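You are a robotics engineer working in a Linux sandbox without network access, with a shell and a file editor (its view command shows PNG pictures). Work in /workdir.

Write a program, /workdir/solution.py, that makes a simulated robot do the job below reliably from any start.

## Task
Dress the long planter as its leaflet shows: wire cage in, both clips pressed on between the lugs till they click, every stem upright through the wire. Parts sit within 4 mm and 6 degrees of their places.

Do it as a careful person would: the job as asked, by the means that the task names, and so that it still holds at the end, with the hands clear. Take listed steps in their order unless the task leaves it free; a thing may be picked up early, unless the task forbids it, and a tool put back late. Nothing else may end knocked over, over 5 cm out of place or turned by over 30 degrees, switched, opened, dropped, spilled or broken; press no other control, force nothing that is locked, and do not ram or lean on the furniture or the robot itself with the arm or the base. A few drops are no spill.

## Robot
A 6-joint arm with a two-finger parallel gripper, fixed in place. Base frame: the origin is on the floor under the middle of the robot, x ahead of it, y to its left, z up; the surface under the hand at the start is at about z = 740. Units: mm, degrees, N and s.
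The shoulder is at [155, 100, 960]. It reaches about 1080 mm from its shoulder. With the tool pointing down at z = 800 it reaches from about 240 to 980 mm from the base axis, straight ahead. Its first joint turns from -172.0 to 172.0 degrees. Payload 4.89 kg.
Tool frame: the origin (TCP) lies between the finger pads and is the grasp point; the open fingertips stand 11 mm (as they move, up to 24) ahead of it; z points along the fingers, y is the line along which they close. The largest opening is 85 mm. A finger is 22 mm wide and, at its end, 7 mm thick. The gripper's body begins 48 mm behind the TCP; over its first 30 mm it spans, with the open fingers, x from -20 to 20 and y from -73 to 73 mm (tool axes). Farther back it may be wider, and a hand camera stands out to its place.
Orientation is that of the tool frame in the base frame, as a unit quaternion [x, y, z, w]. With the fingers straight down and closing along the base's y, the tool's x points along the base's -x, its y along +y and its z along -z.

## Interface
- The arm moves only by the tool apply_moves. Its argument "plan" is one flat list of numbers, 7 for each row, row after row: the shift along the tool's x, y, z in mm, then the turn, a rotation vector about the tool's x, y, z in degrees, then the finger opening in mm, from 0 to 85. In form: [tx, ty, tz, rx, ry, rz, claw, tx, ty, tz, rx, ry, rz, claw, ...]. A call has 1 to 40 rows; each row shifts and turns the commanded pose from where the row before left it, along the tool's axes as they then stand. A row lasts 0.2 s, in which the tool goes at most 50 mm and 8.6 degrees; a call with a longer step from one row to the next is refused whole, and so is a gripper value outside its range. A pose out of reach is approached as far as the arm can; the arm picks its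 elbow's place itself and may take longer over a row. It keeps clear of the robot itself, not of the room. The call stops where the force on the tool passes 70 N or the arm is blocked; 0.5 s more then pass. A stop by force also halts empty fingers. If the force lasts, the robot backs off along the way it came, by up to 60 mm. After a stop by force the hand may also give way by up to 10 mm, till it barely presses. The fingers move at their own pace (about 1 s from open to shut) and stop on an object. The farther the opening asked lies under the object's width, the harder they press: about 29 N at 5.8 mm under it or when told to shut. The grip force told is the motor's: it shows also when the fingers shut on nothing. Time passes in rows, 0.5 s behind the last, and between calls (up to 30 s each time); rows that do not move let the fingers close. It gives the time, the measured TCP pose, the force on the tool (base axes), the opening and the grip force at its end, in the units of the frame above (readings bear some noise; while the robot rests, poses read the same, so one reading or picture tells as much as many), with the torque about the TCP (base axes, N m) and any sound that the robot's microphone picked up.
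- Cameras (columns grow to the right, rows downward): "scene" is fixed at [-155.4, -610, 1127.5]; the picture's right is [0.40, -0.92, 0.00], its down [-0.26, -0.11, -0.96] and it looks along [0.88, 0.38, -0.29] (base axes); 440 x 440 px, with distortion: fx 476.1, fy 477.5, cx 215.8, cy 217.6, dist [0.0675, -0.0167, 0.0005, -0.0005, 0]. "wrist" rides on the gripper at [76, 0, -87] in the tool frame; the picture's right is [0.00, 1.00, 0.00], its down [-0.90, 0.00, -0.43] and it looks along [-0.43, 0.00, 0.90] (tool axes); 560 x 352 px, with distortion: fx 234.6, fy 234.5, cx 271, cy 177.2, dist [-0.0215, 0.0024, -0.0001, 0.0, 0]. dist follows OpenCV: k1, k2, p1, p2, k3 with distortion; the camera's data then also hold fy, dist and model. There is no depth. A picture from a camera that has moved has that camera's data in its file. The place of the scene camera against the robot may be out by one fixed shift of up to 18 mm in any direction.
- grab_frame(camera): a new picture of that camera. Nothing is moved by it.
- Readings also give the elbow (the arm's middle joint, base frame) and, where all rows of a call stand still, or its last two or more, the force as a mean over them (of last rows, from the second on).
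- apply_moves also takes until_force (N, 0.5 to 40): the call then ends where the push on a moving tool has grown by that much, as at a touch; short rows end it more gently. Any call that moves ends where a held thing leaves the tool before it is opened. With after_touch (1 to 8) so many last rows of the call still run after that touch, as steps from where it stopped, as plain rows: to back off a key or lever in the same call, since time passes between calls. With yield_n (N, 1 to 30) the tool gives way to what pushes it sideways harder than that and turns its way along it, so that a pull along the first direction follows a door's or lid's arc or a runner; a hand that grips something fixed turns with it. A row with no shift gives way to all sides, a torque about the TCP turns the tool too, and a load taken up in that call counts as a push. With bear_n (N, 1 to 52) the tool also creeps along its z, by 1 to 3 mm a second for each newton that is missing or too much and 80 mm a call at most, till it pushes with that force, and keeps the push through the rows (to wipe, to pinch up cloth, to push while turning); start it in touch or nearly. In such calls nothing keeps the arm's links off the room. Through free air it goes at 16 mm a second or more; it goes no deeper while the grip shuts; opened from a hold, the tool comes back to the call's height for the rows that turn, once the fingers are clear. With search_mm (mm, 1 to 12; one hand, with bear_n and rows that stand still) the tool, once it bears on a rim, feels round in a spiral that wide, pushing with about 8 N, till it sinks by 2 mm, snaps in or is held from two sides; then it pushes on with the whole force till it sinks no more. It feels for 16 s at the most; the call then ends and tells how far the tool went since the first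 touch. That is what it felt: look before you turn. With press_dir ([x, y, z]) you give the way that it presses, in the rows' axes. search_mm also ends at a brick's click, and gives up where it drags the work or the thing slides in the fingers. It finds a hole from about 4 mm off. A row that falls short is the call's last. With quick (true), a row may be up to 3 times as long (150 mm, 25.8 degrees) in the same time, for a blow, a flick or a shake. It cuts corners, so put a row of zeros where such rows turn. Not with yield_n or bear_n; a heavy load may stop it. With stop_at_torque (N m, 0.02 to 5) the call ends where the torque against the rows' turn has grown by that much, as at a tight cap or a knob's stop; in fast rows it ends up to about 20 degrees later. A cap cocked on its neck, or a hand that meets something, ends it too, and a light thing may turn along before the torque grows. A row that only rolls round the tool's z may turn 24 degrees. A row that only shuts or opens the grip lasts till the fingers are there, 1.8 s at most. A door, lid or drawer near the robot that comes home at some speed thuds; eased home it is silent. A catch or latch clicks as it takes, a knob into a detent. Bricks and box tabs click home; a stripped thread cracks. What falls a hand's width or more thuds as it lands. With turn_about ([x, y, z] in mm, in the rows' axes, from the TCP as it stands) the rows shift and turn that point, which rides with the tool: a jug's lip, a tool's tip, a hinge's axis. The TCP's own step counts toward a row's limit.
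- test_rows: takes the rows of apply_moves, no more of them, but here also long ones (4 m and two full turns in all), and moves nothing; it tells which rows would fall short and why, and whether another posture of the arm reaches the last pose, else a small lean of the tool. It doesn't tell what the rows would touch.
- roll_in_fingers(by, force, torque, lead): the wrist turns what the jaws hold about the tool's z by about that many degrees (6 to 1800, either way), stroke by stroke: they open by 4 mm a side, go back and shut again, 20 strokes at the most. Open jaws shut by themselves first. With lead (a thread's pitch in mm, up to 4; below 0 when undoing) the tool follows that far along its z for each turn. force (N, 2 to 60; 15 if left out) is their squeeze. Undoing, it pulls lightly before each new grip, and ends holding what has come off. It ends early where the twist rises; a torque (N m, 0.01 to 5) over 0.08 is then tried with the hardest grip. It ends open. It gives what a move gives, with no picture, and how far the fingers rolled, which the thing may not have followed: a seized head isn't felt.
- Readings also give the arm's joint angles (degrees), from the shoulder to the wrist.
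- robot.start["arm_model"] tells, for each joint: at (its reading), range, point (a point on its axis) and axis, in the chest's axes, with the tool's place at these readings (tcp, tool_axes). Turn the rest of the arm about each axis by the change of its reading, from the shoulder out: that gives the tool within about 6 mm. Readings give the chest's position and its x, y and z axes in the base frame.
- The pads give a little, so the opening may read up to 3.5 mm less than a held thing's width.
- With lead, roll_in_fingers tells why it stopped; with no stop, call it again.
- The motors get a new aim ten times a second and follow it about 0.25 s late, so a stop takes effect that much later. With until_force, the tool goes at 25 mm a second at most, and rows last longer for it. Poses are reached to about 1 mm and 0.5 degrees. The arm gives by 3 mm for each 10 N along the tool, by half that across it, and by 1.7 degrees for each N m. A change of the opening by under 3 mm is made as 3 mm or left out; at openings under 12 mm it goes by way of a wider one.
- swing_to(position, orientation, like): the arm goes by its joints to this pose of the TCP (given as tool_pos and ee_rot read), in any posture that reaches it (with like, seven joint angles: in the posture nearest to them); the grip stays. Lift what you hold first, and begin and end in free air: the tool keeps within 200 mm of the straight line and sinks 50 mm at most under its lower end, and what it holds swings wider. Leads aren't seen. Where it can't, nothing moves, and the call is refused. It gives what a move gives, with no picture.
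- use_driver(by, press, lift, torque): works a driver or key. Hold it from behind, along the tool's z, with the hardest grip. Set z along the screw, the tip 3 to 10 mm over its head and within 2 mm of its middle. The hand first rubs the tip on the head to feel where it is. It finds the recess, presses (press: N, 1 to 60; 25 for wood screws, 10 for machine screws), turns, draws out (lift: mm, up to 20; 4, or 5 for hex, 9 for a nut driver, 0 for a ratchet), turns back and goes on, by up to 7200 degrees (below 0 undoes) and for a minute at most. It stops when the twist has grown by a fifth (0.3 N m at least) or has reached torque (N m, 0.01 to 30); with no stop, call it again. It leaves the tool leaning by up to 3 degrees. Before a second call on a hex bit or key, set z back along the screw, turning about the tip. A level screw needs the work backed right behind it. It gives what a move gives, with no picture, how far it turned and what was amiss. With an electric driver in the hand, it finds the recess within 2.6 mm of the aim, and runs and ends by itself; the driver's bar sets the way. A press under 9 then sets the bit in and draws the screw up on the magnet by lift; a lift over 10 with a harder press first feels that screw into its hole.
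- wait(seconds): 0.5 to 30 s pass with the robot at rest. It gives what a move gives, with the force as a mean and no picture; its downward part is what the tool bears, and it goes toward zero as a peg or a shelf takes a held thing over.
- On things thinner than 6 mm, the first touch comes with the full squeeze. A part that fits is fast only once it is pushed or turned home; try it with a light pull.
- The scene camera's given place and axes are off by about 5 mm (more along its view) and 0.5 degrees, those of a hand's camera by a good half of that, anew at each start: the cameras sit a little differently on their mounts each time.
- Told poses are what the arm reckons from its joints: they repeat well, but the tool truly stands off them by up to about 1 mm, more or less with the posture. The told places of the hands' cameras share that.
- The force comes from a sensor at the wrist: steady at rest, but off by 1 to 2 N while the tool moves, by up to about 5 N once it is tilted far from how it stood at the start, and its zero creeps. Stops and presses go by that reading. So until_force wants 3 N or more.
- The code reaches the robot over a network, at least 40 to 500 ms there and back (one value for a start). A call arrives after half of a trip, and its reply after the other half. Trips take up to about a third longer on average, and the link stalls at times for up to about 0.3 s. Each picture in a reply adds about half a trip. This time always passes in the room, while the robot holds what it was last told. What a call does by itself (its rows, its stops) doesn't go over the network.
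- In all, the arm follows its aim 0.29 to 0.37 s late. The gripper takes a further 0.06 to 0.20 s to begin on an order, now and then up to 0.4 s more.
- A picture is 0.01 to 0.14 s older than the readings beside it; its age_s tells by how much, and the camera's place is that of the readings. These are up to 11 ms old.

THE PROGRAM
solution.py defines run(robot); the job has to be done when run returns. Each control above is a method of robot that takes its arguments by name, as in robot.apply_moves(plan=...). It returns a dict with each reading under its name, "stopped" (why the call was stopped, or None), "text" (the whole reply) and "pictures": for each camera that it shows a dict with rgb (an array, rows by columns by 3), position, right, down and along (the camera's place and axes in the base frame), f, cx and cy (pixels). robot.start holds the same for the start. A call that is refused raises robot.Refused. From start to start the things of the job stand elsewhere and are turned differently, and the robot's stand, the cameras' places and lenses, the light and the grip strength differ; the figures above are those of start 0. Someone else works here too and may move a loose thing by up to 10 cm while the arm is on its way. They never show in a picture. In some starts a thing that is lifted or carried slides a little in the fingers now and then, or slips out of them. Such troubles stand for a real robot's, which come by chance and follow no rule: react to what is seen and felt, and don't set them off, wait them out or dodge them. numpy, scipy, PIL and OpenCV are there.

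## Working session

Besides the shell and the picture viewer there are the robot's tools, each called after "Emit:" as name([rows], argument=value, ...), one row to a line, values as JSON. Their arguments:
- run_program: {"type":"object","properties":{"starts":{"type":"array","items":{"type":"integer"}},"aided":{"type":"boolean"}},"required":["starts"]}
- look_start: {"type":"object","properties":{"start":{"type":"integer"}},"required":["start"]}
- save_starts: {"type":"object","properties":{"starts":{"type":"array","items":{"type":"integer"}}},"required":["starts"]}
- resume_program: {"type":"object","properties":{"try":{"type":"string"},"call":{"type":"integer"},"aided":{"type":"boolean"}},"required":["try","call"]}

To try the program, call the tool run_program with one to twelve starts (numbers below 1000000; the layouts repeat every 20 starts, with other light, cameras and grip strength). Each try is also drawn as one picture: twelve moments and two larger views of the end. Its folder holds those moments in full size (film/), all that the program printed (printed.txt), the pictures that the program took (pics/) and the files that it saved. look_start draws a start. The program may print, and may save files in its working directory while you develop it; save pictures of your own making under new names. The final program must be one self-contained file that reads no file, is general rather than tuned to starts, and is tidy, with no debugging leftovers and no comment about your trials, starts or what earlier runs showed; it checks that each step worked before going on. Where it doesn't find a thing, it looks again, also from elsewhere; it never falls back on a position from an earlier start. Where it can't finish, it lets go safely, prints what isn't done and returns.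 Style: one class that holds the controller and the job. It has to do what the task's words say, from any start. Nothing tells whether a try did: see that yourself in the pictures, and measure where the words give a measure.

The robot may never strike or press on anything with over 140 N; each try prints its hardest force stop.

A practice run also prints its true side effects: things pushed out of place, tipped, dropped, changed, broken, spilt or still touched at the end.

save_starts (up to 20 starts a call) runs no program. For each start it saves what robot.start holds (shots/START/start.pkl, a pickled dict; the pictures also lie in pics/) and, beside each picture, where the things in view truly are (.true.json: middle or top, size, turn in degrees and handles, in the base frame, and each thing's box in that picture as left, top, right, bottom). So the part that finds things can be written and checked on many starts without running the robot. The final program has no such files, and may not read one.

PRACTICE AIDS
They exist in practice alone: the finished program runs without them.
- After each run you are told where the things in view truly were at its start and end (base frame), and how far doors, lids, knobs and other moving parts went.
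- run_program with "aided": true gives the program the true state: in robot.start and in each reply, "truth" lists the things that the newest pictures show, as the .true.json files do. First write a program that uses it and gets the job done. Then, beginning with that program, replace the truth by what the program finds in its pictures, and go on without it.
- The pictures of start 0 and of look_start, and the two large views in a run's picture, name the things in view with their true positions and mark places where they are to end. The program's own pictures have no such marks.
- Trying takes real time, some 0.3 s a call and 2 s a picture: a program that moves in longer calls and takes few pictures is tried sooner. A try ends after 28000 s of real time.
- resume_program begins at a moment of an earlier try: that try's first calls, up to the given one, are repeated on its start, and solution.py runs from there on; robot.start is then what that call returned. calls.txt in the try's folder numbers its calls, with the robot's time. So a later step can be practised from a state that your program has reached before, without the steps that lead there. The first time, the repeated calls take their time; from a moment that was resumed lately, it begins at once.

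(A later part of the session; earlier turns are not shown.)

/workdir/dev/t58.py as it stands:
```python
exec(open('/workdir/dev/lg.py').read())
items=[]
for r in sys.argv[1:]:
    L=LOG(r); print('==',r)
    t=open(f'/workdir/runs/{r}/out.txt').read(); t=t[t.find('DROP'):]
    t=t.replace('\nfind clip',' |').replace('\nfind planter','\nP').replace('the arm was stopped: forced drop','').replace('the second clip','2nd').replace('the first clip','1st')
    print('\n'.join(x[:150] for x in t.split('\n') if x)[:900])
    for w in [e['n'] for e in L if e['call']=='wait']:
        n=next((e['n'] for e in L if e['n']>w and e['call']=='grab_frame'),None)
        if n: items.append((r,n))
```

Emit:
run_program(starts=[72,73,74,75,76,77,78,79], aided=true)

```text
start 72: the program ran to its end; ended at 371 s after 143 calls; force stops 0; side effects: none; picture: runs/031_start72/film.png
truly, at the start (base frame, mm): long planter middle [633.0, -330.0, 783.0], turned -143.0 degrees; wire cage middle [505.0, -204.0, 790.0], turned -137.0 degrees; tall pink dahlia middle [728.0, -49.0, 845.0], turned -133.0 degrees; tall orange ranunculus middle [775.0, -93.0, 833.0], turned -133.0 degrees; tall orange ranunculus middle [422.0, -500.0, 833.0], turned -135.0 degrees; tall green sprig middle [825.0, -140.0, 845.0], turned -133.0 degrees; tall green sprig middle [470.0, -549.0, 845.0], turned -135.0 degrees; short white ranunculus middle [798.0, -196.0, 819.0], turned -133.0 degrees; short white ranunculus middle [527.0, -519.0, 819.0], turned -135.0 degrees; short white ranunculus middle [756.0, -156.0, 819.0], turned -133.0 degrees; short white ranunculus middle [486.0, -478.0, 819.0], turned -135.0 degrees; short red rose middle [713.0, -116.0, 813.0], turned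 -133.0 degrees; short red rose middle [445.0, -436.0, 813.0], turned -135.0 degrees; short red rose middle [671.0, -76.0, 813.0], turned -133.0 degrees; short red rose middle [404.0, -395.0, 813.0], turned -135.0 degrees; rim clip middle [625.0, -23.0, 756.0], turned -41.0 degrees
truly, at the end (base frame, mm): long planter middle [633.0, -330.0, 783.0], turned -143.0 degrees; wire cage middle [633.0, -330.0, 796.0], turned -143.0 degrees; tall pink dahlia middle [728.0, -49.0, 845.0], turned -133.0 degrees; tall orange ranunculus middle [775.0, -93.0, 833.0], turned -133.0 degrees; tall orange ranunculus middle [422.0, -500.0, 833.0], turned -135.0 degrees; tall green sprig middle [825.0, -140.0, 845.0], turned -133.0 degrees; tall green sprig middle [470.0, -549.0, 845.0], turned -135.0 degrees; short white ranunculus middle [798.0, -196.0, 819.0], turned -133.0 degrees; short white ranunculus middle [527.0, -519.0, 819.0], turned -135.0 degrees; short white ranunculus middle [756.0, -156.0, 819.0], turned -133.0 degrees; short white ranunculus middle [486.0, -478.0, 819.0], turned -135.0 degrees; short red rose middle [713.0, -116.0, 813.0], turned -133.0 degrees; short red rose middle [445.0, -436.0, 813.0], turned -135.0 degrees; short red rose middle [671.0, -76.0, 813.0], turned -133.0 degrees; short red rose middle [404.0, -395.0, 813.0], turned -135.0 degrees; rim clip middle [549.0, -393.0, 831.0], turned -144.0 degrees
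CAP 143 calls 370.4 cpu 73 real 506

start 73: the program ran to its end; ended at 181 s after 91 calls; force stops 0; side effects: none; picture: runs/031_start73/film.png
truly, at the start (base frame, mm): long planter middle [612.0, -322.0, 783.0], turned -134.0 degrees; wire cage middle [505.0, -199.0, 790.0], turned -138.0 degrees; tall pink dahlia middle [752.0, -101.0, 845.0], turned -140.0 degrees; tall orange ranunculus middle [793.0, -150.0, 833.0], turned -140.0 degrees; tall orange ranunculus middle [411.0, -470.0, 833.0], turned -136.0 degrees; tall green sprig middle [836.0, -202.0, 845.0], turned -140.0 degrees; tall green sprig middle [458.0, -518.0, 845.0], turned -136.0 degrees; short white ranunculus middle [803.0, -255.0, 819.0], turned -140.0 degrees; short white ranunculus middle [515.0, -489.0, 819.0], turned -136.0 degrees; short white ranunculus middle [766.0, -210.0, 819.0], turned -140.0 degrees; short white ranunculus middle [475.0, -448.0, 819.0], turned -136.0 degrees; short red rose middle [729.0, -165.0, 813.0], turned -140.0 degrees; short red rose middle [434.0, -406.0, 813.0], turned -136.0 degrees; short red rose middle [691.0, -121.0, 813.0], turned -140.0 degrees; short red rose middle [393.0, -364.0, 813.0], turned -136.0 degrees; rim clip middle [659.0, -44.0, 756.0], turned -40.0 degrees
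truly, at the end (base frame, mm): long planter middle [612.0, -322.0, 783.0], turned -134.0 degrees; wire cage middle [495.0, -168.0, 790.0], turned -141.0 degrees; tall pink dahlia middle [752.0, -101.0, 845.0], turned -140.0 degrees; tall orange ranunculus middle [793.0, -150.0, 833.0], turned -140.0 degrees; tall orange ranunculus middle [411.0, -470.0, 833.0], turned -136.0 degrees; tall green sprig middle [836.0, -202.0, 845.0], turned -140.0 degrees; tall green sprig middle [458.0, -518.0, 845.0], turned -136.0 degrees; short white ranunculus middle [803.0, -255.0, 819.0], turned -140.0 degrees; short white ranunculus middle [515.0, -489.0, 819.0], turned -136.0 degrees; short white ranunculus middle [766.0, -210.0, 819.0], turned -140.0 degrees; short white ranunculus middle [475.0, -448.0, 819.0], turned -136.0 degrees; short red rose middle [729.0, -165.0, 813.0], turned -140.0 degrees; short red rose middle [434.0, -406.0, 813.0], turned -136.0 degrees; short red rose middle [691.0, -121.0, 813.0], turned -140.0 degrees; short red rose middle [393.0, -364.0, 813.0], turned -136.0 degrees; rim clip middle [659.0, -44.0, 756.0], turned -40.0 degrees
Not done: setting the cage in; finding the stems; the first clip; the second clip; finding the planter; all stems. 91 calls 180.6 cpu 48 real 238

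start 74: the program ran to its end; ended at 306 s after 135 calls; force stops 0; side effects: none; picture: runs/031_start74/film.png
truly, at the start (base frame, mm): long planter middle [648.0, -320.0, 783.0], turned -142.0 degrees; wire cage middle [512.0, -204.0, 790.0], turned -134.0 degrees; tall pink dahlia middle [747.0, -71.0, 845.0], turned -138.0 degrees; tall orange ranunculus middle [790.0, -119.0, 833.0], turned -138.0 degrees; tall orange ranunculus middle [456.0, -497.0, 833.0], turned -140.0 degrees; tall green sprig middle [836.0, -170.0, 845.0], turned -138.0 degrees; tall green sprig middle [500.0, -548.0, 845.0], turned -140.0 degrees; short white ranunculus middle [804.0, -223.0, 819.0], turned -138.0 degrees; short white ranunculus middle [558.0, -523.0, 819.0], turned -140.0 degrees; short white ranunculus middle [765.0, -180.0, 819.0], turned -138.0 degrees; short white ranunculus middle [521.0, -479.0, 819.0], turned -140.0 degrees; short red rose middle [727.0, -137.0, 813.0], turned -138.0 degrees; short red rose middle [483.0, -435.0, 813.0], turned -140.0 degrees; short red rose middle [688.0, -94.0, 813.0], turned -138.0 degrees; short red rose middle [445.0, -390.0, 813.0], turned -140.0 degrees; rim clip middle [630.0, -30.0, 756.0], turned -33.0 degrees
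truly, at the end (base frame, mm): long planter middle [648.0, -320.0, 783.0], turned -142.0 degrees; wire cage middle [648.0, -319.0, 796.0], turned -142.0 degrees; tall pink dahlia middle [747.0, -71.0, 845.0], turned -138.0 degrees; tall orange ranunculus middle [790.0, -119.0, 833.0], turned -138.0 degrees; tall orange ranunculus middle [456.0, -497.0, 833.0], turned -140.0 degrees; tall green sprig middle [836.0, -170.0, 845.0], turned -138.0 degrees; tall green sprig middle [500.0, -548.0, 845.0], turned -140.0 degrees; short white ranunculus middle [807.0, -221.0, 819.0], turned -135.0 degrees; short white ranunculus middle [558.0, -523.0, 819.0], turned -140.0 degrees; short white ranunculus middle [765.0, -180.0, 819.0], turned -138.0 degrees; short white ranunculus middle [521.0, -479.0, 819.0], turned -140.0 degrees; short red rose middle [727.0, -137.0, 813.0], turned -138.0 degrees; short red rose middle [483.0, -435.0, 813.0], turned -140.0 degrees; short red rose middle [688.0, -94.0, 813.0], turned -138.0 degrees; short red rose middle [445.0, -390.0, 813.0], turned -140.0 degrees; rim clip middle [565.0, -384.0, 831.0], turned -142.0 degrees
CAP 135 calls 305.4 cpu 70 real 424

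start 75: the program ran to its end; ended at 392 s after 139 calls; force stops 0; side effects: none; picture: runs/031_start75/film.png
truly, at the start (base frame, mm): long planter middle [624.0, -302.0, 783.0], turned -130.0 degrees; wire cage middle [518.0, -195.0, 790.0], turned -138.0 degrees; tall pink dahlia middle [734.0, -69.0, 845.0], turned -129.0 degrees; tall orange ranunculus middle [784.0, -109.0, 833.0], turned -129.0 degrees; tall orange ranunculus middle [429.0, -490.0, 833.0], turned -130.0 degrees; tall green sprig middle [837.0, -152.0, 845.0], turned -129.0 degrees; tall green sprig middle [481.0, -533.0, 845.0], turned -130.0 degrees; short white ranunculus middle [814.0, -210.0, 819.0], turned -129.0 degrees; short white ranunculus middle [535.0, -499.0, 819.0], turned -130.0 degrees; short white ranunculus middle [769.0, -174.0, 819.0], turned -129.0 degrees; short white ranunculus middle [490.0, -462.0, 819.0], turned -130.0 degrees; short red rose middle [724.0, -137.0, 813.0], turned -129.0 degrees; short red rose middle [446.0, -424.0, 813.0], turned -130.0 degrees; short red rose middle [679.0, -100.0, 813.0], turned -129.0 degrees; short red rose middle [401.0, -387.0, 813.0], turned -130.0 degrees; rim clip middle [655.0, -17.0, 756.0], turned -52.0 degrees
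truly, at the end (base frame, mm): long planter middle [624.0, -302.0, 783.0], turned -130.0 degrees; wire cage middle [625.0, -302.0, 796.0], turned -130.0 degrees; tall pink dahlia middle [734.0, -69.0, 845.0], turned -129.0 degrees; tall orange ranunculus middle [784.0, -109.0, 833.0], turned -129.0 degrees; tall orange ranunculus middle [429.0, -490.0, 833.0], turned -130.0 degrees; tall green sprig middle [837.0, -152.0, 845.0], turned -129.0 degrees; tall green sprig middle [481.0, -533.0, 845.0], turned -130.0 degrees; short white ranunculus middle [814.0, -210.0, 819.0], turned -129.0 degrees; short white ranunculus middle [535.0, -499.0, 819.0], turned -130.0 degrees; short white ranunculus middle [769.0, -174.0, 819.0], turned -129.0 degrees; short white ranunculus middle [490.0, -462.0, 819.0], turned -130.0 degrees; short red rose middle [724.0, -137.0, 813.0], turned -129.0 degrees; short red rose middle [446.0, -424.0, 813.0], turned -130.0 degrees; short red rose middle [679.0, -100.0, 813.0], turned -129.0 degrees; short red rose middle [401.0, -387.0, 813.0], turned -130.0 degrees; rim clip middle [557.0, -383.0, 831.0], turned -129.0 degrees
CAP 139 calls 391.5 cpu 82 real 494

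start 76: the program ran to its end; ended at 298 s after 127 calls; force stops 0; side effects: none; picture: runs/031_start76/film.png
truly, at the start (base frame, mm): long planter middle [634.0, -311.0, 783.0], turned -130.0 degrees; wire cage middle [504.0, -195.0, 790.0], turned -131.0 degrees; tall pink dahlia middle [780.0, -78.0, 845.0], turned -136.0 degrees; tall orange ranunculus middle [824.0, -124.0, 833.0], turned -136.0 degrees; tall orange ranunculus middle [468.0, -529.0, 833.0], turned -134.0 degrees; tall green sprig middle [871.0, -173.0, 845.0], turned -136.0 degrees; tall green sprig middle [517.0, -576.0, 845.0], turned -134.0 degrees; short white ranunculus middle [842.0, -228.0, 819.0], turned -136.0 degrees; short white ranunculus middle [573.0, -545.0, 819.0], turned -134.0 degrees; short white ranunculus middle [802.0, -186.0, 819.0], turned -136.0 degrees; short white ranunculus middle [531.0, -505.0, 819.0], turned -134.0 degrees; short red rose middle [761.0, -144.0, 813.0], turned -136.0 degrees; short red rose middle [489.0, -465.0, 813.0], turned -134.0 degrees; short red rose middle [721.0, -103.0, 813.0], turned -136.0 degrees; short red rose middle [447.0, -425.0, 813.0], turned -134.0 degrees; rim clip middle [638.0, -1.0, 756.0], turned -44.0 degrees
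truly, at the end (base frame, mm): long planter middle [634.0, -311.0, 783.0], turned -130.0 degrees; wire cage middle [634.0, -310.0, 796.0], turned -130.0 degrees; tall pink dahlia middle [780.0, -78.0, 845.0], turned -136.0 degrees; tall orange ranunculus middle [824.0, -124.0, 833.0], turned -136.0 degrees; tall orange ranunculus middle [468.0, -529.0, 833.0], turned -134.0 degrees; tall green sprig middle [871.0, -173.0, 845.0], turned -136.0 degrees; tall green sprig middle [517.0, -576.0, 845.0], turned -134.0 degrees; short white ranunculus middle [842.0, -228.0, 819.0], turned -136.0 degrees; short white ranunculus middle [573.0, -545.0, 819.0], turned -134.0 degrees; short white ranunculus middle [802.0, -186.0, 819.0], turned -136.0 degrees; short white ranunculus middle [531.0, -505.0, 819.0], turned -134.0 degrees; short red rose middle [761.0, -144.0, 813.0], turned -136.0 degrees; short red rose middle [489.0, -465.0, 813.0], turned -134.0 degrees; short red rose middle [721.0, -103.0, 813.0], turned -136.0 degrees; short red rose middle [447.0, -425.0, 813.0], turned -134.0 degrees; rim clip middle [566.0, -391.0, 831.0], turned -130.0 degrees
CAP 127 calls 297.9 cpu 71 real 416

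start 77: the program ran to its end; ended at 173 s after 91 calls; force stops 0; side effects: fp cage on the floor; picture: runs/031_start77/film.png
truly, at the start (base frame, mm): long planter middle [656.0, -317.0, 783.0], turned -134.0 degrees; wire cage middle [497.0, -195.0, 790.0], turned -135.0 degrees; tall pink dahlia middle [724.0, -42.0, 845.0], turned -138.0 degrees; tall orange ranunculus middle [767.0, -89.0, 833.0], turned -138.0 degrees; tall orange ranunculus middle [423.0, -481.0, 833.0], turned -129.0 degrees; tall green sprig middle [813.0, -140.0, 845.0], turned -138.0 degrees; tall green sprig middle [476.0, -524.0, 845.0], turned -129.0 degrees; short white ranunculus middle [782.0, -193.0, 819.0], turned -138.0 degrees; short white ranunculus middle [529.0, -489.0, 819.0], turned -129.0 degrees; short white ranunculus middle [743.0, -151.0, 819.0], turned -138.0 degrees; short white ranunculus middle [484.0, -452.0, 819.0], turned -129.0 degrees; short red rose middle [704.0, -107.0, 813.0], turned -138.0 degrees; short red rose middle [439.0, -415.0, 813.0], turned -129.0 degrees; short red rose middle [665.0, -64.0, 813.0], turned -138.0 degrees; short red rose middle [394.0, -379.0, 813.0], turned -129.0 degrees; rim clip middle [629.0, -7.0, 756.0], turned -44.0 degrees
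truly, at the end (base frame, mm): long planter middle [656.0, -317.0, 783.0], turned -134.0 degrees; wire cage middle [318.0, 26.0, 54.0], turned 163.0 degrees; tall pink dahlia middle [724.0, -42.0, 845.0], turned -138.0 degrees; tall orange ranunculus middle [767.0, -89.0, 833.0], turned -138.0 degrees; tall orange ranunculus middle [423.0, -481.0, 833.0], turned -129.0 degrees; tall green sprig middle [813.0, -140.0, 845.0], turned -138.0 degrees; tall green sprig middle [476.0, -524.0, 845.0], turned -129.0 degrees; short white ranunculus middle [782.0, -193.0, 819.0], turned -138.0 degrees; short white ranunculus middle [529.0, -489.0, 819.0], turned -129.0 degrees; short white ranunculus middle [743.0, -151.0, 819.0], turned -138.0 degrees; short white ranunculus middle [484.0, -452.0, 819.0], turned -129.0 degrees; short red rose middle [704.0, -107.0, 813.0], turned -138.0 degrees; short red rose middle [439.0, -415.0, 813.0], turned -129.0 degrees; short red rose middle [665.0, -64.0, 813.0], turned -138.0 degrees; short red rose middle [394.0, -379.0, 813.0], turned -129.0 degrees; rim clip middle [629.0, -7.0, 756.0], turned -44.0 degrees
Not done: setting the cage in; finding the stems; the first clip; the second clip; finding the planter; all stems. 91 calls 173.4 cpu 47 real 254

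start 78: the program ran to its end; ended at 359 s after 155 calls; force stops 0; side effects: none; picture: runs/031_start78/film.png
truly, at the start (base frame, mm): long planter middle [628.0, -301.0, 783.0], turned -140.0 degrees; wire cage middle [517.0, -204.0, 790.0], turned -136.0 degrees; tall pink dahlia middle [733.0, -53.0, 845.0], turned -136.0 degrees; tall orange ranunculus middle [778.0, -99.0, 833.0], turned -136.0 degrees; tall orange ranunculus middle [471.0, -511.0, 833.0], turned -121.0 degrees; tall green sprig middle [826.0, -147.0, 845.0], turned -136.0 degrees; tall green sprig middle [528.0, -547.0, 845.0], turned -122.0 degrees; short white ranunculus middle [797.0, -202.0, 819.0], turned -136.0 degrees; short white ranunculus middle [576.0, -504.0, 819.0], turned -121.0 degrees; short white ranunculus middle [756.0, -161.0, 819.0], turned -135.0 degrees; short white ranunculus middle [527.0, -474.0, 819.0], turned -121.0 degrees; short red rose middle [716.0, -119.0, 813.0], turned -136.0 degrees; short red rose middle [477.0, -444.0, 813.0], turned -121.0 degrees; short red rose middle [675.0, -78.0, 813.0], turned -136.0 degrees; short red rose middle [428.0, -413.0, 813.0], turned -121.0 degrees; rim clip middle [638.0, -36.0, 756.0], turned -46.0 degrees
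truly, at the end (base frame, mm): long planter middle [628.0, -301.0, 783.0], turned -140.0 degrees; wire cage middle [628.0, -300.0, 796.0], turned -140.0 degrees; tall pink dahlia middle [733.0, -53.0, 845.0], turned -136.0 degrees; tall orange ranunculus middle [778.0, -99.0, 833.0], turned -136.0 degrees; tall orange ranunculus middle [471.0, -511.0, 833.0], turned -121.0 degrees; tall green sprig middle [826.0, -147.0, 845.0], turned -136.0 degrees; tall green sprig middle [528.0, -547.0, 845.0], turned -122.0 degrees; short white ranunculus middle [797.0, -202.0, 819.0], turned -136.0 degrees; short white ranunculus middle [576.0, -504.0, 819.0], turned -121.0 degrees; short white ranunculus middle [756.0, -161.0, 819.0], turned -135.0 degrees; short white ranunculus middle [527.0, -474.0, 819.0], turned -121.0 degrees; short red rose middle [716.0, -119.0, 813.0], turned -136.0 degrees; short red rose middle [477.0, -444.0, 813.0], turned -121.0 degrees; short red rose middle [675.0, -78.0, 813.0], turned -136.0 degrees; short red rose middle [428.0, -413.0, 813.0], turned -121.0 degrees; rim clip middle [548.0, -369.0, 831.0], turned -140.0 degrees
CAP 155 calls 358.8 cpu 68 real 521

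start 79: the program ran to its end; ended at 193 s after 105 calls; force stops 0; side effects: none; picture: runs/031_start79/film.png
truly, at the start (base frame, mm): long planter middle [618.0, -306.0, 783.0], turned -131.0 degrees; wire cage middle [500.0, -194.0, 790.0], turned -135.0 degrees; tall pink dahlia middle [760.0, -104.0, 845.0], turned -136.0 degrees; tall orange ranunculus middle [804.0, -151.0, 833.0], turned -136.0 degrees; tall orange ranunculus middle [401.0, -467.0, 833.0], turned -132.0 degrees; tall green sprig middle [852.0, -200.0, 845.0], turned -136.0 degrees; tall green sprig middle [451.0, -512.0, 845.0], turned -132.0 degrees; short white ranunculus middle [822.0, -254.0, 819.0], turned -136.0 degrees; short white ranunculus middle [506.0, -479.0, 819.0], turned -132.0 degrees; short white ranunculus middle [782.0, -213.0, 819.0], turned -136.0 degrees; short white ranunculus middle [462.0, -441.0, 819.0], turned -131.0 degrees; short red rose middle [742.0, -170.0, 813.0], turned -136.0 degrees; short red rose middle [419.0, -402.0, 813.0], turned -132.0 degrees; short red rose middle [701.0, -129.0, 813.0], turned -136.0 degrees; short red rose middle [375.0, -364.0, 813.0], turned -132.0 degrees; rim clip middle [685.0, -56.0, 756.0], turned -61.0 degrees
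truly, at the end (base frame, mm): long planter middle [618.0, -306.0, 783.0], turned -131.0 degrees; wire cage middle [533.0, -223.0, 790.0], turned -135.0 degrees; tall pink dahlia middle [760.0, -104.0, 845.0], turned -136.0 degrees; tall orange ranunculus middle [804.0, -151.0, 833.0], turned -136.0 degrees; tall orange ranunculus middle [401.0, -467.0, 833.0], turned -132.0 degrees; tall green sprig middle [852.0, -200.0, 845.0], turned -136.0 degrees; tall green sprig middle [451.0, -512.0, 845.0], turned -132.0 degrees; short white ranunculus middle [822.0, -254.0, 819.0], turned -136.0 degrees; short white ranunculus middle [506.0, -479.0, 819.0], turned -132.0 degrees; short white ranunculus middle [782.0, -213.0, 819.0], turned -136.0 degrees; short white ranunculus middle [462.0, -441.0, 819.0], turned -131.0 degrees; short red rose middle [742.0, -170.0, 813.0], turned -136.0 degrees; short red rose middle [419.0, -402.0, 813.0], turned -132.0 degrees; short red rose middle [701.0, -129.0, 813.0], turned -136.0 degrees; short red rose middle [375.0, -364.0, 813.0], turned -132.0 degrees; rim clip middle [685.0, -56.0, 756.0], turned -61.0 degrees
Not done: setting the cage in; finding the stems; the first clip; the second clip; finding the planter; all stems. 105 calls 192.6 cpu 53 real 250
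```

```bash
cd /workdir && python3 dev/t58.py 031_start72 031_start73 031_start74 031_start75 031_start76 031_start77 031_start78 031_start79 | cut -c1-900
```

```text
== 031_start72
DROP cage at 285/285 [680. 216. 853.] setting the cage in: 
P 0.68 0.2
find cage 0.32 0.9
planter 0.53 0.4
cage hold [-0.3 -0.1  1.5  0.2  0.1 -0. ] 0.53
cage z 1.6
P 0.69 0.2
cage [0.8 0.2 5.5]
stems dsrwwrosrrwwo
P 0.68 0.1 | 0.60 1.5
[0.45 0.5 0.50] (0,0) 1.2 pressed 1 -0.2 [ 0.1 -0.7  2.2]
P 0.67 0.2 | 0.56 5.0
DROP at 606/606 [697. 318. 839.] 2nd: 
retrieve 14.0 {55: 8, 65: 11, 75: 15, 85: 14}
P 0.67 0.1 | 0.55 1.4
[0.38 0.5 0.41] (0,0) 11.6 (0,1.2) 13.1 (0,-1.2) 5.1 pressed 1 0.1 [-3.1 -1.4  3.4]
P 0.80 1.0
CAP
== 031_start73
DROP cage at 133/263 [548. 214. 852.] setting the cage in: 
P 0.73 0.6
find cage 0.02 9.3
setting the cage in: the cage is not to be found
P 0.72 0.2
find cage 0.03 10.9
setting the cage in: the cage is not to be found
P 0.73 0.0
find cage 0.02 9.9
setting the cage in: the cage is not to be found
P 0.73 0.3
find cage 0.04 12.2
setting the cage in: the cage is not to be found
P 0.74 0.2
find cage 0.02 9.6
setting the cage in: the cage is not to be found
Not done: setting the cage in; finding the stems; 1st; 2nd; finding the planter; all stems.
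== 031_start74
DROP cage at 29/285 [505. 220. 770.] setting the cage in: 
P 0.68 0.4
find cage 0.02 8.0
find cage 0.37 0.8
planter 0.52 0.1
cage hold [-0.5  0.1  0.4  0.3 -0.  -0.4] 0.58
cage z 1.7
P 0.74 0.4
cage [ 0.  -0.4  5.5]
stems sdwrrwoorwwsr
P 0.73 0.0 | 0.66 1.4
[0.51 0.8 0.44] (0,0) 1.0 pressed 1 -2.2 [1.8 0.8 1.8]
P 0.73 0.3 | 0.62 3.0
DROP at 573/573 [698. 338. 839.] 2nd: 
retrieve 14.0 {55: -2, 65: -4, 75: -3, 85: -6}
P 0.73 0.3 | 0.61 2.7
[0.44 1.1 0.42] (0,0) 12.6 (0,1.2) 12.5 (0,-1.2) 1.1 pressed 1 -1.8 [-5.4 -0.6  4.1]
P 0.79 0.5
CAP
== 031_start75
DROP cage at 269/270 [656. 228. 854.] setting the cage in: 
P 0.73 0.1
find cage 0.37 0.6
planter 0.54 0.1
cage hold [0.1 0.  0.3 0.1 0.  0.6] 0.60
cage z 0.6
P 0.73 0.1
cage [0.5 0.1 5.5]
stems dwrsrwosrrwwo
P 0.73 0.0 | 0.65 4.4
[0.53 0.4 0.57] (0,0) 0.9 pressed 1 -0.3 [-2.8  2.7  2.3]
P 0.73 0.3 | 0.60 3.8
DROP at 533/556 [637. 327. 845.] 2nd: 
retrieve 14.0 {55: 8, 65: 9, 75: 8, 85: 6}
P 0.72 0.2 | 0.60 1.2
[0.48 0.5 0.49] (0,0) 0.7 pressed 1 -0.6 [-0.9  0.   3.2]
P 0.78 0.3
CAP
== 031_start76
DROP cage at 280/280 [668. 228. 853.] setting the cage in: 
P 0.80 0.2
find cage 0.48 1.0
planter 0.60 0.8
cage hold [ 1.1  0.   0.3  0.2  0.  -0.2] 0.71
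cage z 0.6
P 0.79 0.3
cage [-0.1 -0.3  5.5]
stems sdrwrworsorww
P 0.78 0.1 | 0.71 1.8
[0.65 0.2 0.63] (0,0) 5.4 pressed 1 4.2 [-0.8  2.5 -0.9]
P 0.76 0.3 | 0.69 6.0
DROP at 508/527 [656. 327. 853.] 2nd: 
retrieve 14.0 {55: 8, 65: 10, 75: 13, 85: 17}
P 0.77 0.4 | 0.73 1.2
[0.62 0.8 0.31] (0,0) 4.9 pressed 1 3.3 [-2.9  1.   4.4]
P 0.78 0.5
CAP
== 031_start77
DROP cage at 210/297 [613. 229. 853.] setting the cage in: 
P 0.74 0.4
find cage 0.03 18.7
setting the cage in: the cage is not to be found
P 0.74 0.3
find cage 0.03 13.0
setting the cage in: the cage is not to be found
P 0.74 0.1
find cage 0.03 10.9
setting the cage in: the cage is not to be found
P 0.74 0.1
find cage 0.03 12.6
setting the cage in: the cage is not to be found
P 0.74 0.2
find cage 0.03 11.9
setting the cage in: the cage is not to be found
Not done: setting the cage in; finding the stems; 1st; 2nd; finding the planter; all stems.
== 031_start78
DROP cage at 257/257 [657. 233. 853.] setting the cage in: 
P 0.75 0.4
find cage 0.41 0.8
planter 0.57 0.5
cage hold [-0.3 -0.4  1.7  0.5 -0.1  0.3] 0.59
cage z 2.1
P 0.75 0.3
cage [-0.1 -0.8  5.5]
stems sdrwowrsrorww
P 0.76 0.2 | 0.64 1.3
[0.54 0.7 0.53] (0,0) 0.7 pressed 1 -0.4 [ 0.  -1.5 -0.2]
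P 0.76 0.3 | 0.61 5.2
DROP at 543/543 [666. 338. 839.] 2nd: 
retrieve 27.9 {55: 2, 65: 0, 75: -2, 85: -3}
P 0.76 0.3 | 0.71 3.1
right clip (-60, 28.0, 0.3) 10.9 [0, -90] | 0.63 1.2
[0.48 0.6 0.46] (0,0) 12.5 (0,1.2) 12.6 (0,-1.2) 8.8 (1.2,0) 12.1 (-1.2,0) 11.5 (1.2,1.2) 12.5 (1.2,-1.2) 10.4 (-1.2,1.2) 12.7 (-1.2,-1.2) 6.9 pressed
P 0.81 0.5
CAP
== 031_start79
DROP cage at 178/263 [584. 219. 863.] setting the cage in: 
P 0.73 0.3
find cage 0.04 10.8
find cage 0.02 8.7
setting the cage in: the cage is not to be found
P 0.73 0.3
find cage 0.04 10.8
find cage 0.02 3.9
setting the cage in: the cage is not to be found
P 0.73 0.3
find cage 0.04 11.9
find cage 0.02 9.8
find cage 0.07 8.7
setting the cage in: the cage is not to be found
P 0.73 0.5
find cage 0.04 11.6
find cage 0.02 4.3
find cage 0.07 8.8
setting the cage in: the cage is not to be found
P 0.73 0.4
find cage 0.04 11.0
find cage 0.02 8.8
setting the cage in: the cage is not to be found
Not done: setting the cage in; finding the stems; 1st; 2nd; finding the planter; all stems.
```

```bash
cd /workdir && cat src/10_head.py src/20_arm.py
```

```text
"""Dresses the long planter: wire cage in, two rim clips on, thirteen stems through the wire.

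Lengths are in mm and angles in degrees. A pose is a 4 x 4 matrix in the base frame. The frames of
the planter, the cage and the clips have x along the part; a stem's frame has its origin at the
foot and z along the shaft.
"""
import functools
import itertools
from types import SimpleNamespace

import cv2
import numpy as np
from scipy import ndimage, optimize
from scipy.spatial.transform import Rotation

UP = np.array([0.0, 0.0, 1.0])

# The fixed furniture, in the bench frame, whose x points away from the robot.
BENCH_HEADING = -45.0
BENCH_X, BENCH_Y, BENCH_Z = (420.0, 850.0), (-92.0, 530.0), 740.0
EASEL_LIP, EASEL_Y, EASEL_SLOPE = (847.0, 861.0), (0.0, 435.0), 59.0
SIDE_TABLE_CORNER = (622.0, -107.0, 900.0)
SAFE_Z, CARRY_LIFT, CARRY_ROOM = 965.0, 22.0, 14.0

# The arm and the hand.
CAMERA_AT, CAMERA_TILT = (76.0, 0.0, -87.5), 25.47
SHOULDER, ARM_STRETCH, ROLL_RANGE = (60.0, 0.0, 960.0), (186.0, 808.0), 166.0
WRIST_BEHIND, WRIST_LINK, WRIST_ASIDE = 242.0, 100.0, 134.0

# The parts.
PLANTER_HALF, PLANTER_RIM, PLANTER_FLOOR, PLANTER_CORNER = (132.7, 58.3), 85.7, 5.5, 16.0
PLANTER_WALL, LUGS_X, LUGS_Y = 3.3, (95.3, 115.2), 62.5
CAGE_HALF, CAGE_DECKS, CAGE_POSTS = (121.7, 49.1), (10.0, 73.0), (45.0, 121.7)
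CAGE_PITCH, CAGE_ROW, CELL_PLAY = 15.0, 13.0, 5.2
HANDLE_X, HANDLE_TOP = 22.5, 98.7
CLIP_HALF, CLIP_BAR, CLIP_BLOCK = (65.5, 7.0), 16.0, 33.0
BLOCK_PROFILE = [((14, 17), (14, 33)), ((14, 33), (-14, 33)), ((-14, 33), (-14, 17))]
BAR_PROFILE = [((-45, 7.3), (45, 7.3)), ((65.5, 1), (65.5, 15)), ((65, 15), (17, 15)), ((-17, 15), (-65, 15)),
               ((-65.5, 15), (-65.5, 1))]
CLIP_X, CLIP_SEAT = 105.2, 74.5
CAGE_GRIP, CAGE_WIDTH, CLIP_WIDTH = 102.0, 47.6, 28.0

# Ways to hold a clip: the tool's pitch against it, the height at which it aims and how far the fingertips pass that.
CLIP_GRASP, LYING_CLIP_GRASP = (20, 24.5, 3.0), (90, 30.0, 4.0)
RIGHTING_GRASPS = ((45, 24.5, -2.8), (-45, 24.5, -2.8), (60, 28.0, 0.3), (-60, 28.0, 0.3))

# A stem's head is given by its radius at some heights over the foot.
HEADS = {
    "dahlia": ((170, 8), (171, 22), (176, 25.5), (186, 23), (195, 16), (200, 5)),
    "orange": ((156, 4), (159, 12), (164, 20.5), (167, 20), (176, 10)),
    "sprig": ((140, 5), (143, 14), (150, 18), (175, 16), (190, 10), (200, 3)),
    "white": ((128, 5), (131, 14), (137, 20.5), (143, 18), (147, 10)),
    "red": ((110, 4), (114, 11), (123, 20.5), (131, 18), (136, 10)),
}
STEM_RADIUS, STEM_WIDTH, STAND_FLOOR, STAND_TOP, STAND_MARGIN = 2.5, 5, 5.0, 46.0, 19.0

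# Ways to hold a stem by its shaft: the tool's slant against the shaft, and the grip's height over the foot.
GRASPS = {
    "dahlia": ((45, 130), (55, 138), (35, 120), (65, 144)),
    "orange": ((45, 126), (55, 130), (35, 114), (65, 138)),
    "sprig": ((45, 124), (35, 119), (55, 128)),
    "white": ((45, 103), (55, 110), (65, 114)),
    "red": ((55, 98.5), (48, 97.5), (65, 100)),
}
# Further ways, that serve only to move a fallen stem to where the hand has more room.
RESCUE_GRASPS = ((80, 95), (95, 95), (60, 70), (90, 70), (60, 45), (90, 45), (130, 70), (130, 25), (90, 15))
FOOT_BLUR, MOST_SLIDE = 1.5, 30.0
GRIP_ACROSS, GRIP_DEPTH, PARTED, BACK_OFF = -6.0, 5.0, 15, 50.0
RETREAT = ((0, 0), (0.3, 0), (0.6, 0), (1, 0), (1, 30), (1, 60))

# A stem cannot balance on its foot, so it is set down leaning a little towards a corner of its cell.
REST_FOOT, REST_LEAN = 1.2, 1.5
MOST_OFF, MOST_TILT = 4.0, 6.0

# How long the robot goes on trying, in seconds.
PATIENCE = 3600

# The leaflet's stems in its order: the kind and the cells. The planter's y points away from the robot.
LEAFLET = [
    ("dahlia", [(0.0, 0.0)]),
    ("orange", [(45.0, 0.0), (-45.0, 0.0)]),
    ("sprig", [(90.0, 0.0), (-90.0, 0.0)]),
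    ("white", [(22.5, 39.0), (22.5, -39.0), (-22.5, 39.0), (-22.5, -39.0)]),
    ("red", [(67.5, 39.0), (-67.5, 39.0), (67.5, -39.0), (-67.5, -39.0)]),
]

# Layers of a picture that bring out one kind of thing, from the logarithms of red, green and blue.
LAYERS = {
    "grey": lambda r, g, b: (r + g + b) / 3,
    "warm": lambda r, g, b: 1.5 * r - 0.8 * b,
    "red": lambda r, g, b: r,
    "wire": lambda r, g, b: g - r,
    "yellow": lambda r, g, b: g - b,
    "shaft": lambda r, g, b: np.maximum(g - 0.6 * r - 0.4 * b - 1.2 * np.maximum(b - r, 0), 0),
}

# How a part's outline stands out from afar, given a layer's values inside, on and outside it; the
# least ratings of that, and of the part's match from close by.
OUTLINES = {
    "cage": SimpleNamespace(layer="wire", half=CAGE_HALF, top=CAGE_DECKS[1] + 1, rough=0.4, sure=0.16,
                            contrast=lambda inner, on, outer: np.tanh((on - outer) / 0.1)),
    "planter": SimpleNamespace(layer="grey", half=PLANTER_HALF, top=PLANTER_RIM + 1, rough=0.5, sure=0.5,
                               contrast=lambda inner, on, outer: np.tanh((on - inner) / 0.3) + np.tanh((on - outer) / 0.3)),
    "clip": SimpleNamespace(layer="warm", half=CLIP_HALF, top=CLIP_BAR, rough=0.35, sure=0.42,
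                            contrast=lambda inner, on, outer: np.tanh((outer - inner) / 0.6)),
}


def unit(v):
    return v / np.linalg.norm(v, axis=-1, keepdims=True)


def turn(rotvec):
    return Rotation.from_rotvec(np.asarray(rotvec, float), degrees=True).as_matrix()


def pose(at=(0, 0, 0), axes=np.eye(3)):
    out = np.eye(4)
    out[:3, :3], out[:3, 3] = axes, at
    return out


def flat(x, y, z, yaw=0.0):
    return pose((x, y, z), turn(UP * yaw))


def nudge(step):
    """The pose for a shift and a rotation vector, given as six numbers."""
    return pose(step[:3], turn(step[3:]))


def carry(frame, points):
    return np.asarray(points, float) @ frame[:3, :3].T + frame[:3, 3]


def heading(angle):
    return np.array([np.cos(np.radians(angle)), np.sin(np.radians(angle)), 0.0])


def bearing(v):
    return np.degrees(np.arctan2(v[1], v[0]))


def wrap(angle, period=360.0):
    return (angle + period / 2) % period - period / 2


def along_lines(lines, spacing):
    """Points and tangents spread over line segments."""
    points, tangents = [], []
    for a, b in np.asarray(lines, float):
        count = max(1, round(np.linalg.norm(b - a) / spacing))
        points += [a + (b - a) * (i + 0.5) / count for i in range(count)]
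        tangents += [unit(b - a)] * count
    return np.array(points), np.array(tangents)


def rectangle(half, z, corner=0.0):
    """The sides of a level rectangle, counterclockwise, without its corners."""
    (a, b), c = half, corner
    return [((-a + c, -b, z), (a - c, -b, z)), ((a, -b + c, z), (a, b - c, z)),
            ((a - c, b, z), (-a + c, b, z)), ((-a, b - c, z), (-a, -b + c, z))]


def rotation_vector(axes):
    return Rotation.from_matrix(axes).as_rotvec(degrees=True)


def tilt(frame):
    return np.degrees(np.arccos(np.clip(frame[2, 2], -1, 1)))


def standing(foot, axis, facing):
    """A stem's pose from its foot and its axis. Were it set upright, its x would have the bearing `facing`."""
    return pose(foot, turn(unit(UP + unit(axis)) * 180) @ turn(UP * (facing + 180)))


def pointing_down(at, yaw, pitch=0.0):
    """The tool with its camera behind it as it faces `yaw`, the fingers swung forward by `pitch`."""
    return pose(at, turn(UP * yaw) @ turn((0, 180 - pitch, 0)))


def facing_away(frame):
    """Of a part's two like poses, the one whose y points away from the robot."""
    return frame if frame[:3, 1] @ heading(BENCH_HEADING) > 0 else frame @ flat(0, 0, 0, 180)


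def distance(a, b):
    return np.linalg.norm((a - b)[:3, 3])


def nearest_cell(point):
    """The middle of the mesh's cell round a point, in the cage's frame."""
    rows = np.floor(point[1] / CAGE_ROW) + np.array([0, 1])
    cells = [((np.round(point[0] / CAGE_PITCH - row % 2 / 2) + row % 2 / 2) * CAGE_PITCH, row * CAGE_ROW) for row in rows]
    return min(cells, key=lambda cell: np.linalg.norm(point[:2] - cell))


def widest(kind):
    """The height and the radius of a head where it is widest."""
    return max(HEADS[kind], key=lambda ring: ring[1])


def part_points(name):
    """Points round the top and the bottom of a part."""
    return along_lines([line for z in (0, OUTLINES[name].top) for line in rectangle(OUTLINES[name].half, z)], 7)[0]


def stem_points(kind):
    """Points on a stem, and on below its foot as far as it may slide in the fingers."""
    shaft = np.arange(-MOST_SLIDE, HEADS[kind][0][0], 10)[:, None] * UP
    return np.vstack([shaft] + [UP * height + radius * heading(a) for height, radius in HEADS[kind] for a in range(0, 360, 60)])


def shifted(frame, by):
    return pose(by) @ frame


def outside(a, b):
    """The signed distance from a right-angled corner, given those from its two faces."""
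    return np.hypot(np.maximum(a, 0), np.maximum(b, 0)) + np.minimum(np.maximum(a, b), 0)


AROUND = unit(np.array([way for way in itertools.product((-1, 0, 1), repeat=3) if any(way)]))
MOUNT = pose(CAMERA_AT, turn((0, -CAMERA_TILT, 0)) @ turn(UP * 90))
BENCH = flat(0, 0, 0, BENCH_HEADING)
LAID_DOWN = pose((-70, -15, STEM_RADIUS), turn((0, 83, 0)) @ turn(UP * 180))
ON_ITS_SIDE = pose((0, -11, CLIP_HALF[1]), turn((-90, 0, 0)))
inv = np.linalg.inv


class PlanterDresser:
    """Holds the arm's controller, the camera work and the steps of the job."""

    def __init__(self, robot):
        self.robot = robot
        self.clicks = self.reaches = 0
        self.absorb(robot.start)
        self.aim, self.opening = self.tool, 85.0
        self.held = self.astray = self.dropped = None
        self.mount_error = np.eye(4)
        self.wires = self.cage_wires()
        self.planter = self.cage = self.spare = None
        self.clipped, self.stems, self.stands = [], [], []

    # ------------------------------------------------------------------ the arm

    def absorb(self, reply):
        self.reply = reply
        self.tool = pose(reply["tool_pos"], Rotation.from_quat(reply["ee_rot"]).as_matrix())
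        self.gap = reply["finger_gap"]
        self.clicks += "snap" in reply["text"]

    def attempt(self, goals, pace, **options):
        """Leads the tool through the poses, `pace` mm a row. Tells why it was stopped, or None."""
        path = [self.aim]
        for goal in goals:
            start = path[-1]
            shift, swing = (goal - start)[:3, 3], rotation_vector(start[:3, :3].T @ goal[:3, :3])
            count = int(max(np.linalg.norm(shift) / pace, np.linalg.norm(swing) / min(8, pace / 2.5))) + 1
            path += [pose(start[:3, 3] + shift * part, start[:3, :3] @ turn(swing * part))
                     for part in np.arange(1, count + 1) / count]
        steps = [inv(a) @ b for a, b in zip(path, path[1:])]
        rows = [[*step[:3, 3], *rotation_vector(step[:3, :3]), self.opening] for step in steps]
        for first in range(0, len(rows), 40):
            self.absorb(self.robot.apply_moves(plan=np.ravel(rows[first:first + 40]).tolist(), **options))
            if self.reply["stopped"]:
                self.aim = self.tool
                return self.reply["stopped"]
            if distance(self.tool, path[min(first + 40, len(rows))]) > max(8, options.get("until_force", 0)):
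                self.aim = self.tool
                raise RuntimeError("the arm fell short of a pose")
        # Rows count from the arm's own aim, which is not told. The pose reached scatters round it.
        miss = inv(path[-1]) @ self.tool
        miss = np.r_[miss[:3, 3], rotation_vector(miss[:3, :3])]
        self.aim = path[-1] @ nudge(0.35 * miss) if np.linalg.norm(miss) < 3 else self.tool
        return None

    def move(self, *goals, pace=45.0):
        stopped = self.attempt(goals, pace)
        if stopped:
            raise RuntimeError(f"the arm was stopped: {stopped}")

    def feel(self, goals, pace, force):
        """Moves till the push has grown by `force`. Tells whether something was met."""
        stopped = self.attempt(goals, pace, until_force=force)
        if stopped and "held" in stopped:
            raise RuntimeError(f"the arm was stopped: {stopped}")
        return bool(stopped)

    def grip(self, opening):
        self.opening = float(opening)
        self.absorb(self.robot.apply_moves(plan=[0.0] * 6 + [self.opening]))
        if opening > 0:
            self.held = None

    @staticmethod
    def roll_of(tool):
        """How far the hand is turned about the vertical from facing the bench."""
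        return wrap(bearing(np.cross(tool[:3, 1], UP)) - BENCH_HEADING)

    def pulled_in(self, tool, pivot, axis):
        """The pose, turned about a line by no more than it takes to bring it within reach, or None."""
        for angle in sorted(np.arange(-40, 41, 2), key=abs):
            turned = pose(pivot, turn(unit(axis) * angle)) @ pose(-pivot) @ tool
            if self.in_reach(turned):
                return turned
        return None

    def bulk(self):
        """Points on the hand and on what it holds, in the tool frame."""
        load = [carry(self.held.hold, self.held.points)] if self.held else []
        return np.vstack([self.hand_points(round(self.gap)), *load])

    def lifted(self, tool, lift):
        """The pose, lifted and then leaning about its lowest point by what it takes to be within reach."""
        tool = shifted(tool, UP * lift)
        points, wrist = carry(tool, self.bulk()), self.wrist(tool)[0][0]
        lowest = points[points[:, 2].argmin()]
        leaning = self.pulled_in(tool, lowest, np.cross(wrist - lowest, SHOULDER - wrist))
        return tool if leaning is None else leaning

    def raised(self, tool):
        """The pose, lifted as far as needed for the hand and its load to pass over all that stands."""
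        return self.lifted(tool, max(0.0, SAFE_Z - carry(tool, self.bulk())[:, 2].min()))

    def between(self, start, end, shift, angle):
        """Poses on the line between two, at most this far apart, with the wrist turning the way that its range allows."""
        rolls = self.roll_of(start), self.roll_of(end)
        first, last = turn(-UP * rolls[0]) @ start[:3, :3], turn(-UP * rolls[1]) @ end[:3, :3]
        swing = rotation_vector(first.T @ last)
        count = int(max(np.ptp(rolls) / angle, np.linalg.norm(swing) / angle, distance(start, end) / shift)) + 1
        return [pose(start[:3, 3] + part * (end - start)[:3, 3], turn(UP * np.interp(part, (0, 1), rolls)) @ first @ turn(swing * part))
                for part in np.arange(count + 1) / count]

    def travel(self, goal):
        """Goes up, across and down to a pose."""
        self.move(*map(self.raised, self.between(self.raised(self.tool), self.raised(goal), 130, 21)), goal)

    def ferry(self, *goals):
        """Carries the held thing by way of the poses, no higher than it has to be, so that it cannot fall far."""
        points, blocks = self.bulk(), self.obstacles()

        def lift_for(tool):
            rooms = []
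            for lift in range(0, 250, 12):
                rooms.append(self.clearance(self.lifted(tool, lift), points, blocks))
                if rooms[-1] > CARRY_ROOM:
                    return lift
            return 12 * np.argmax(np.array(rooms) > max(rooms) - 1)

        path = [tool for ends in zip((self.tool, *goals), goals) for tool in self.between(*ends, 24, 7.5)[:-1]] + [goals[-1]]
        lifts = ndimage.maximum_filter1d([lift_for(tool) for tool in path], 3)
        self.move(*map(self.lifted, path, lifts), goals[-1], pace=25)

    # ------------------------------------------------------------------ room for the hand

    @staticmethod
    def fingertip(gap):
        return np.interp(gap, (0, 36, 48, 85), (24, 21.5, 20.5, 11))

    @functools.cache
    def hand_points(self, gap):
        """Points on the fingers, the gripper, the camera and the wrist, in the tool frame."""
        tip, pad = self.fingertip(gap), gap / 2
        out, back = np.interp(gap, (0, 37, 85), (62, 67, 69)), np.interp(gap, (0, 37, 85), (-64, -73, -87))
        finger = [(tip, -11, 11, pad, pad + 7), (tip - 12, -11, 11, pad, pad + 10), (tip - 36, -11, 11, pad, pad + 12),
                  (tip - 45, -14, 14, pad, pad + 30), (back + 4, -14, 14, 30, out), (back - 6, -14, 14, 30, out)]
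        link = [(tip - 40, -20, 20, pad, pad + 14), (-78, -20, 20, 0, 22)]
        body = [(-78, -32, 32, 0, 40), (-100, -37, 37, 0, 38), (-200, -40, 40, 0, 40), (-300, -45, 45, 0, 45)]
        camera = [(-84, 37, 96, 0, 14), (-116, 37, 96, 0, 14)]
        plug = [(-80, -54, -31, 0, 20), (-125, -54, -31, 0, 20)]
        points = []
        for sections, spacing in ((finger, 6), (link, 12), (body, 24), (camera, 16), (plug, 15)):
            sections = np.array(sections, float)
            for z in np.linspace(sections[0, 0], sections[-1, 0], round(np.ptp(sections[:, 0]) / spacing) + 1):
                x0, x1, y0, y1 = (np.interp(-z, -sections[:, 0], column) for column in sections.T[1:])
                points += [(x, side * y, z) for x in np.linspace(x0, x1, 4) for y in np.linspace(y0, y1, 3) for side in (1, -1)]
        return np.array(points)

    @staticmethod
    def wrist(tool):
        """The middles of the two wrist joints before the last, how far the arm stretches and the last joint's angle."""
        out = carry(tool, -WRIST_BEHIND * UP) - SHOULDER
        aside = heading(bearing(out) + np.degrees(np.arccos(min(WRIST_ASIDE / np.hypot(*out[:2]), 1))))
        link = unit(np.cross(aside, tool[:3, 2]))
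        second = out + WRIST_LINK * link
        first = second - WRIST_ASIDE * aside
        return np.array([first, second]) + SHOULDER, np.linalg.norm(first), bearing(link @ tool[:3, :3])

    def in_reach(self, tool):
        """Whether the arm can get there, with its last joint turned the short way from facing the bench."""
        _, stretch, joint = self.wrist(tool)
        return ARM_STRETCH[0] < stretch < ARM_STRETCH[1] and abs(joint) < ROLL_RANGE and abs(joint - self.roll_of(tool)) < 90

    def obstacles(self, without=None):
        """Upright blocks round all that stands on the bench, as rows of: top's middle, yaw, half sizes, rounding."""
        blocks = list(self.stands)
        for stem in self.stems:
            if stem is not without:
                firm = 0.7 if stem.kind == "sprig" else 1.0
                blocks += [(*carry(stem.pose, UP * height), 0, 0, 0, firm * radius)
                           for height, radius in HEADS[stem.kind] if height >= widest(stem.kind)[0]]
        parts = [(0, 0, PLANTER_FLOOR + CAGE_DECKS[1] + 1, *CAGE_HALF)]
        for side in (1, -1):
            parts += [(0, side * PLANTER_HALF[1], PLANTER_RIM, PLANTER_HALF[0], 2),
                      (side * PLANTER_HALF[0], 0, PLANTER_RIM, 2, PLANTER_HALF[1]),
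                      (side * HANDLE_X, 0, PLANTER_FLOOR + HANDLE_TOP + 1, 1.5, 13)]
        for side in self.clipped:
            parts += [(side * CLIP_X, 0, CLIP_SEAT + CLIP_BAR, *CLIP_HALF[::-1]), (side * CLIP_X, 0, CLIP_SEAT + CLIP_BLOCK, 7, 14)]
        yaw = np.radians(bearing(self.planter[:3, 0]))
        # Brushing the planter harms less than brushing a stem, so its parts are taken a little smaller.
        return np.array(blocks + [(*carry(self.planter, part[:3]) - 3 * UP, yaw, *part[3:], 0) for part in parts])

    def clearance(self, tool, points, blocks):
        """The least distance from the wrist and from points in the tool frame to the blocks and the furniture."""
        points = np.vstack([carry(tool, points)] + [joint + 60 * AROUND for joint in self.wrist(tool)[0]])
        x, y, z = carry(inv(BENCH), points).T
        slope = np.radians(EASEL_SLOPE)
        easel = np.max([EASEL_LIP[0] - x, EASEL_Y[0] - y, y - EASEL_Y[1],
                        (z - EASEL_LIP[1]) * np.cos(slope) - (x - EASEL_LIP[0]) * np.sin(slope)], 0)
        side_table = np.max([SIDE_TABLE_CORNER[0] - x, y - SIDE_TABLE_CORNER[1], z - SIDE_TABLE_CORNER[2]], 0)
        least = min(easel.min() - 2, side_table.min() - 8, z.min() - BENCH_Z)
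        for *top, yaw, long, short, rounding in blocks:
            reach = long + short + rounding + 20
            near = points[(z < top[2] + 20) & (np.abs(points[:, 0] - top[0]) < reach)] - top
            if len(near):
                along = np.abs(near[:, 0] * np.cos(yaw) + near[:, 1] * np.sin(yaw)) - long
                across = np.abs(near[:, 1] * np.cos(yaw) - near[:, 0] * np.sin(yaw)) - short
                least = min(least, outside(outside(along, across) - rounding, near[:, 2]).min())
        return least
```

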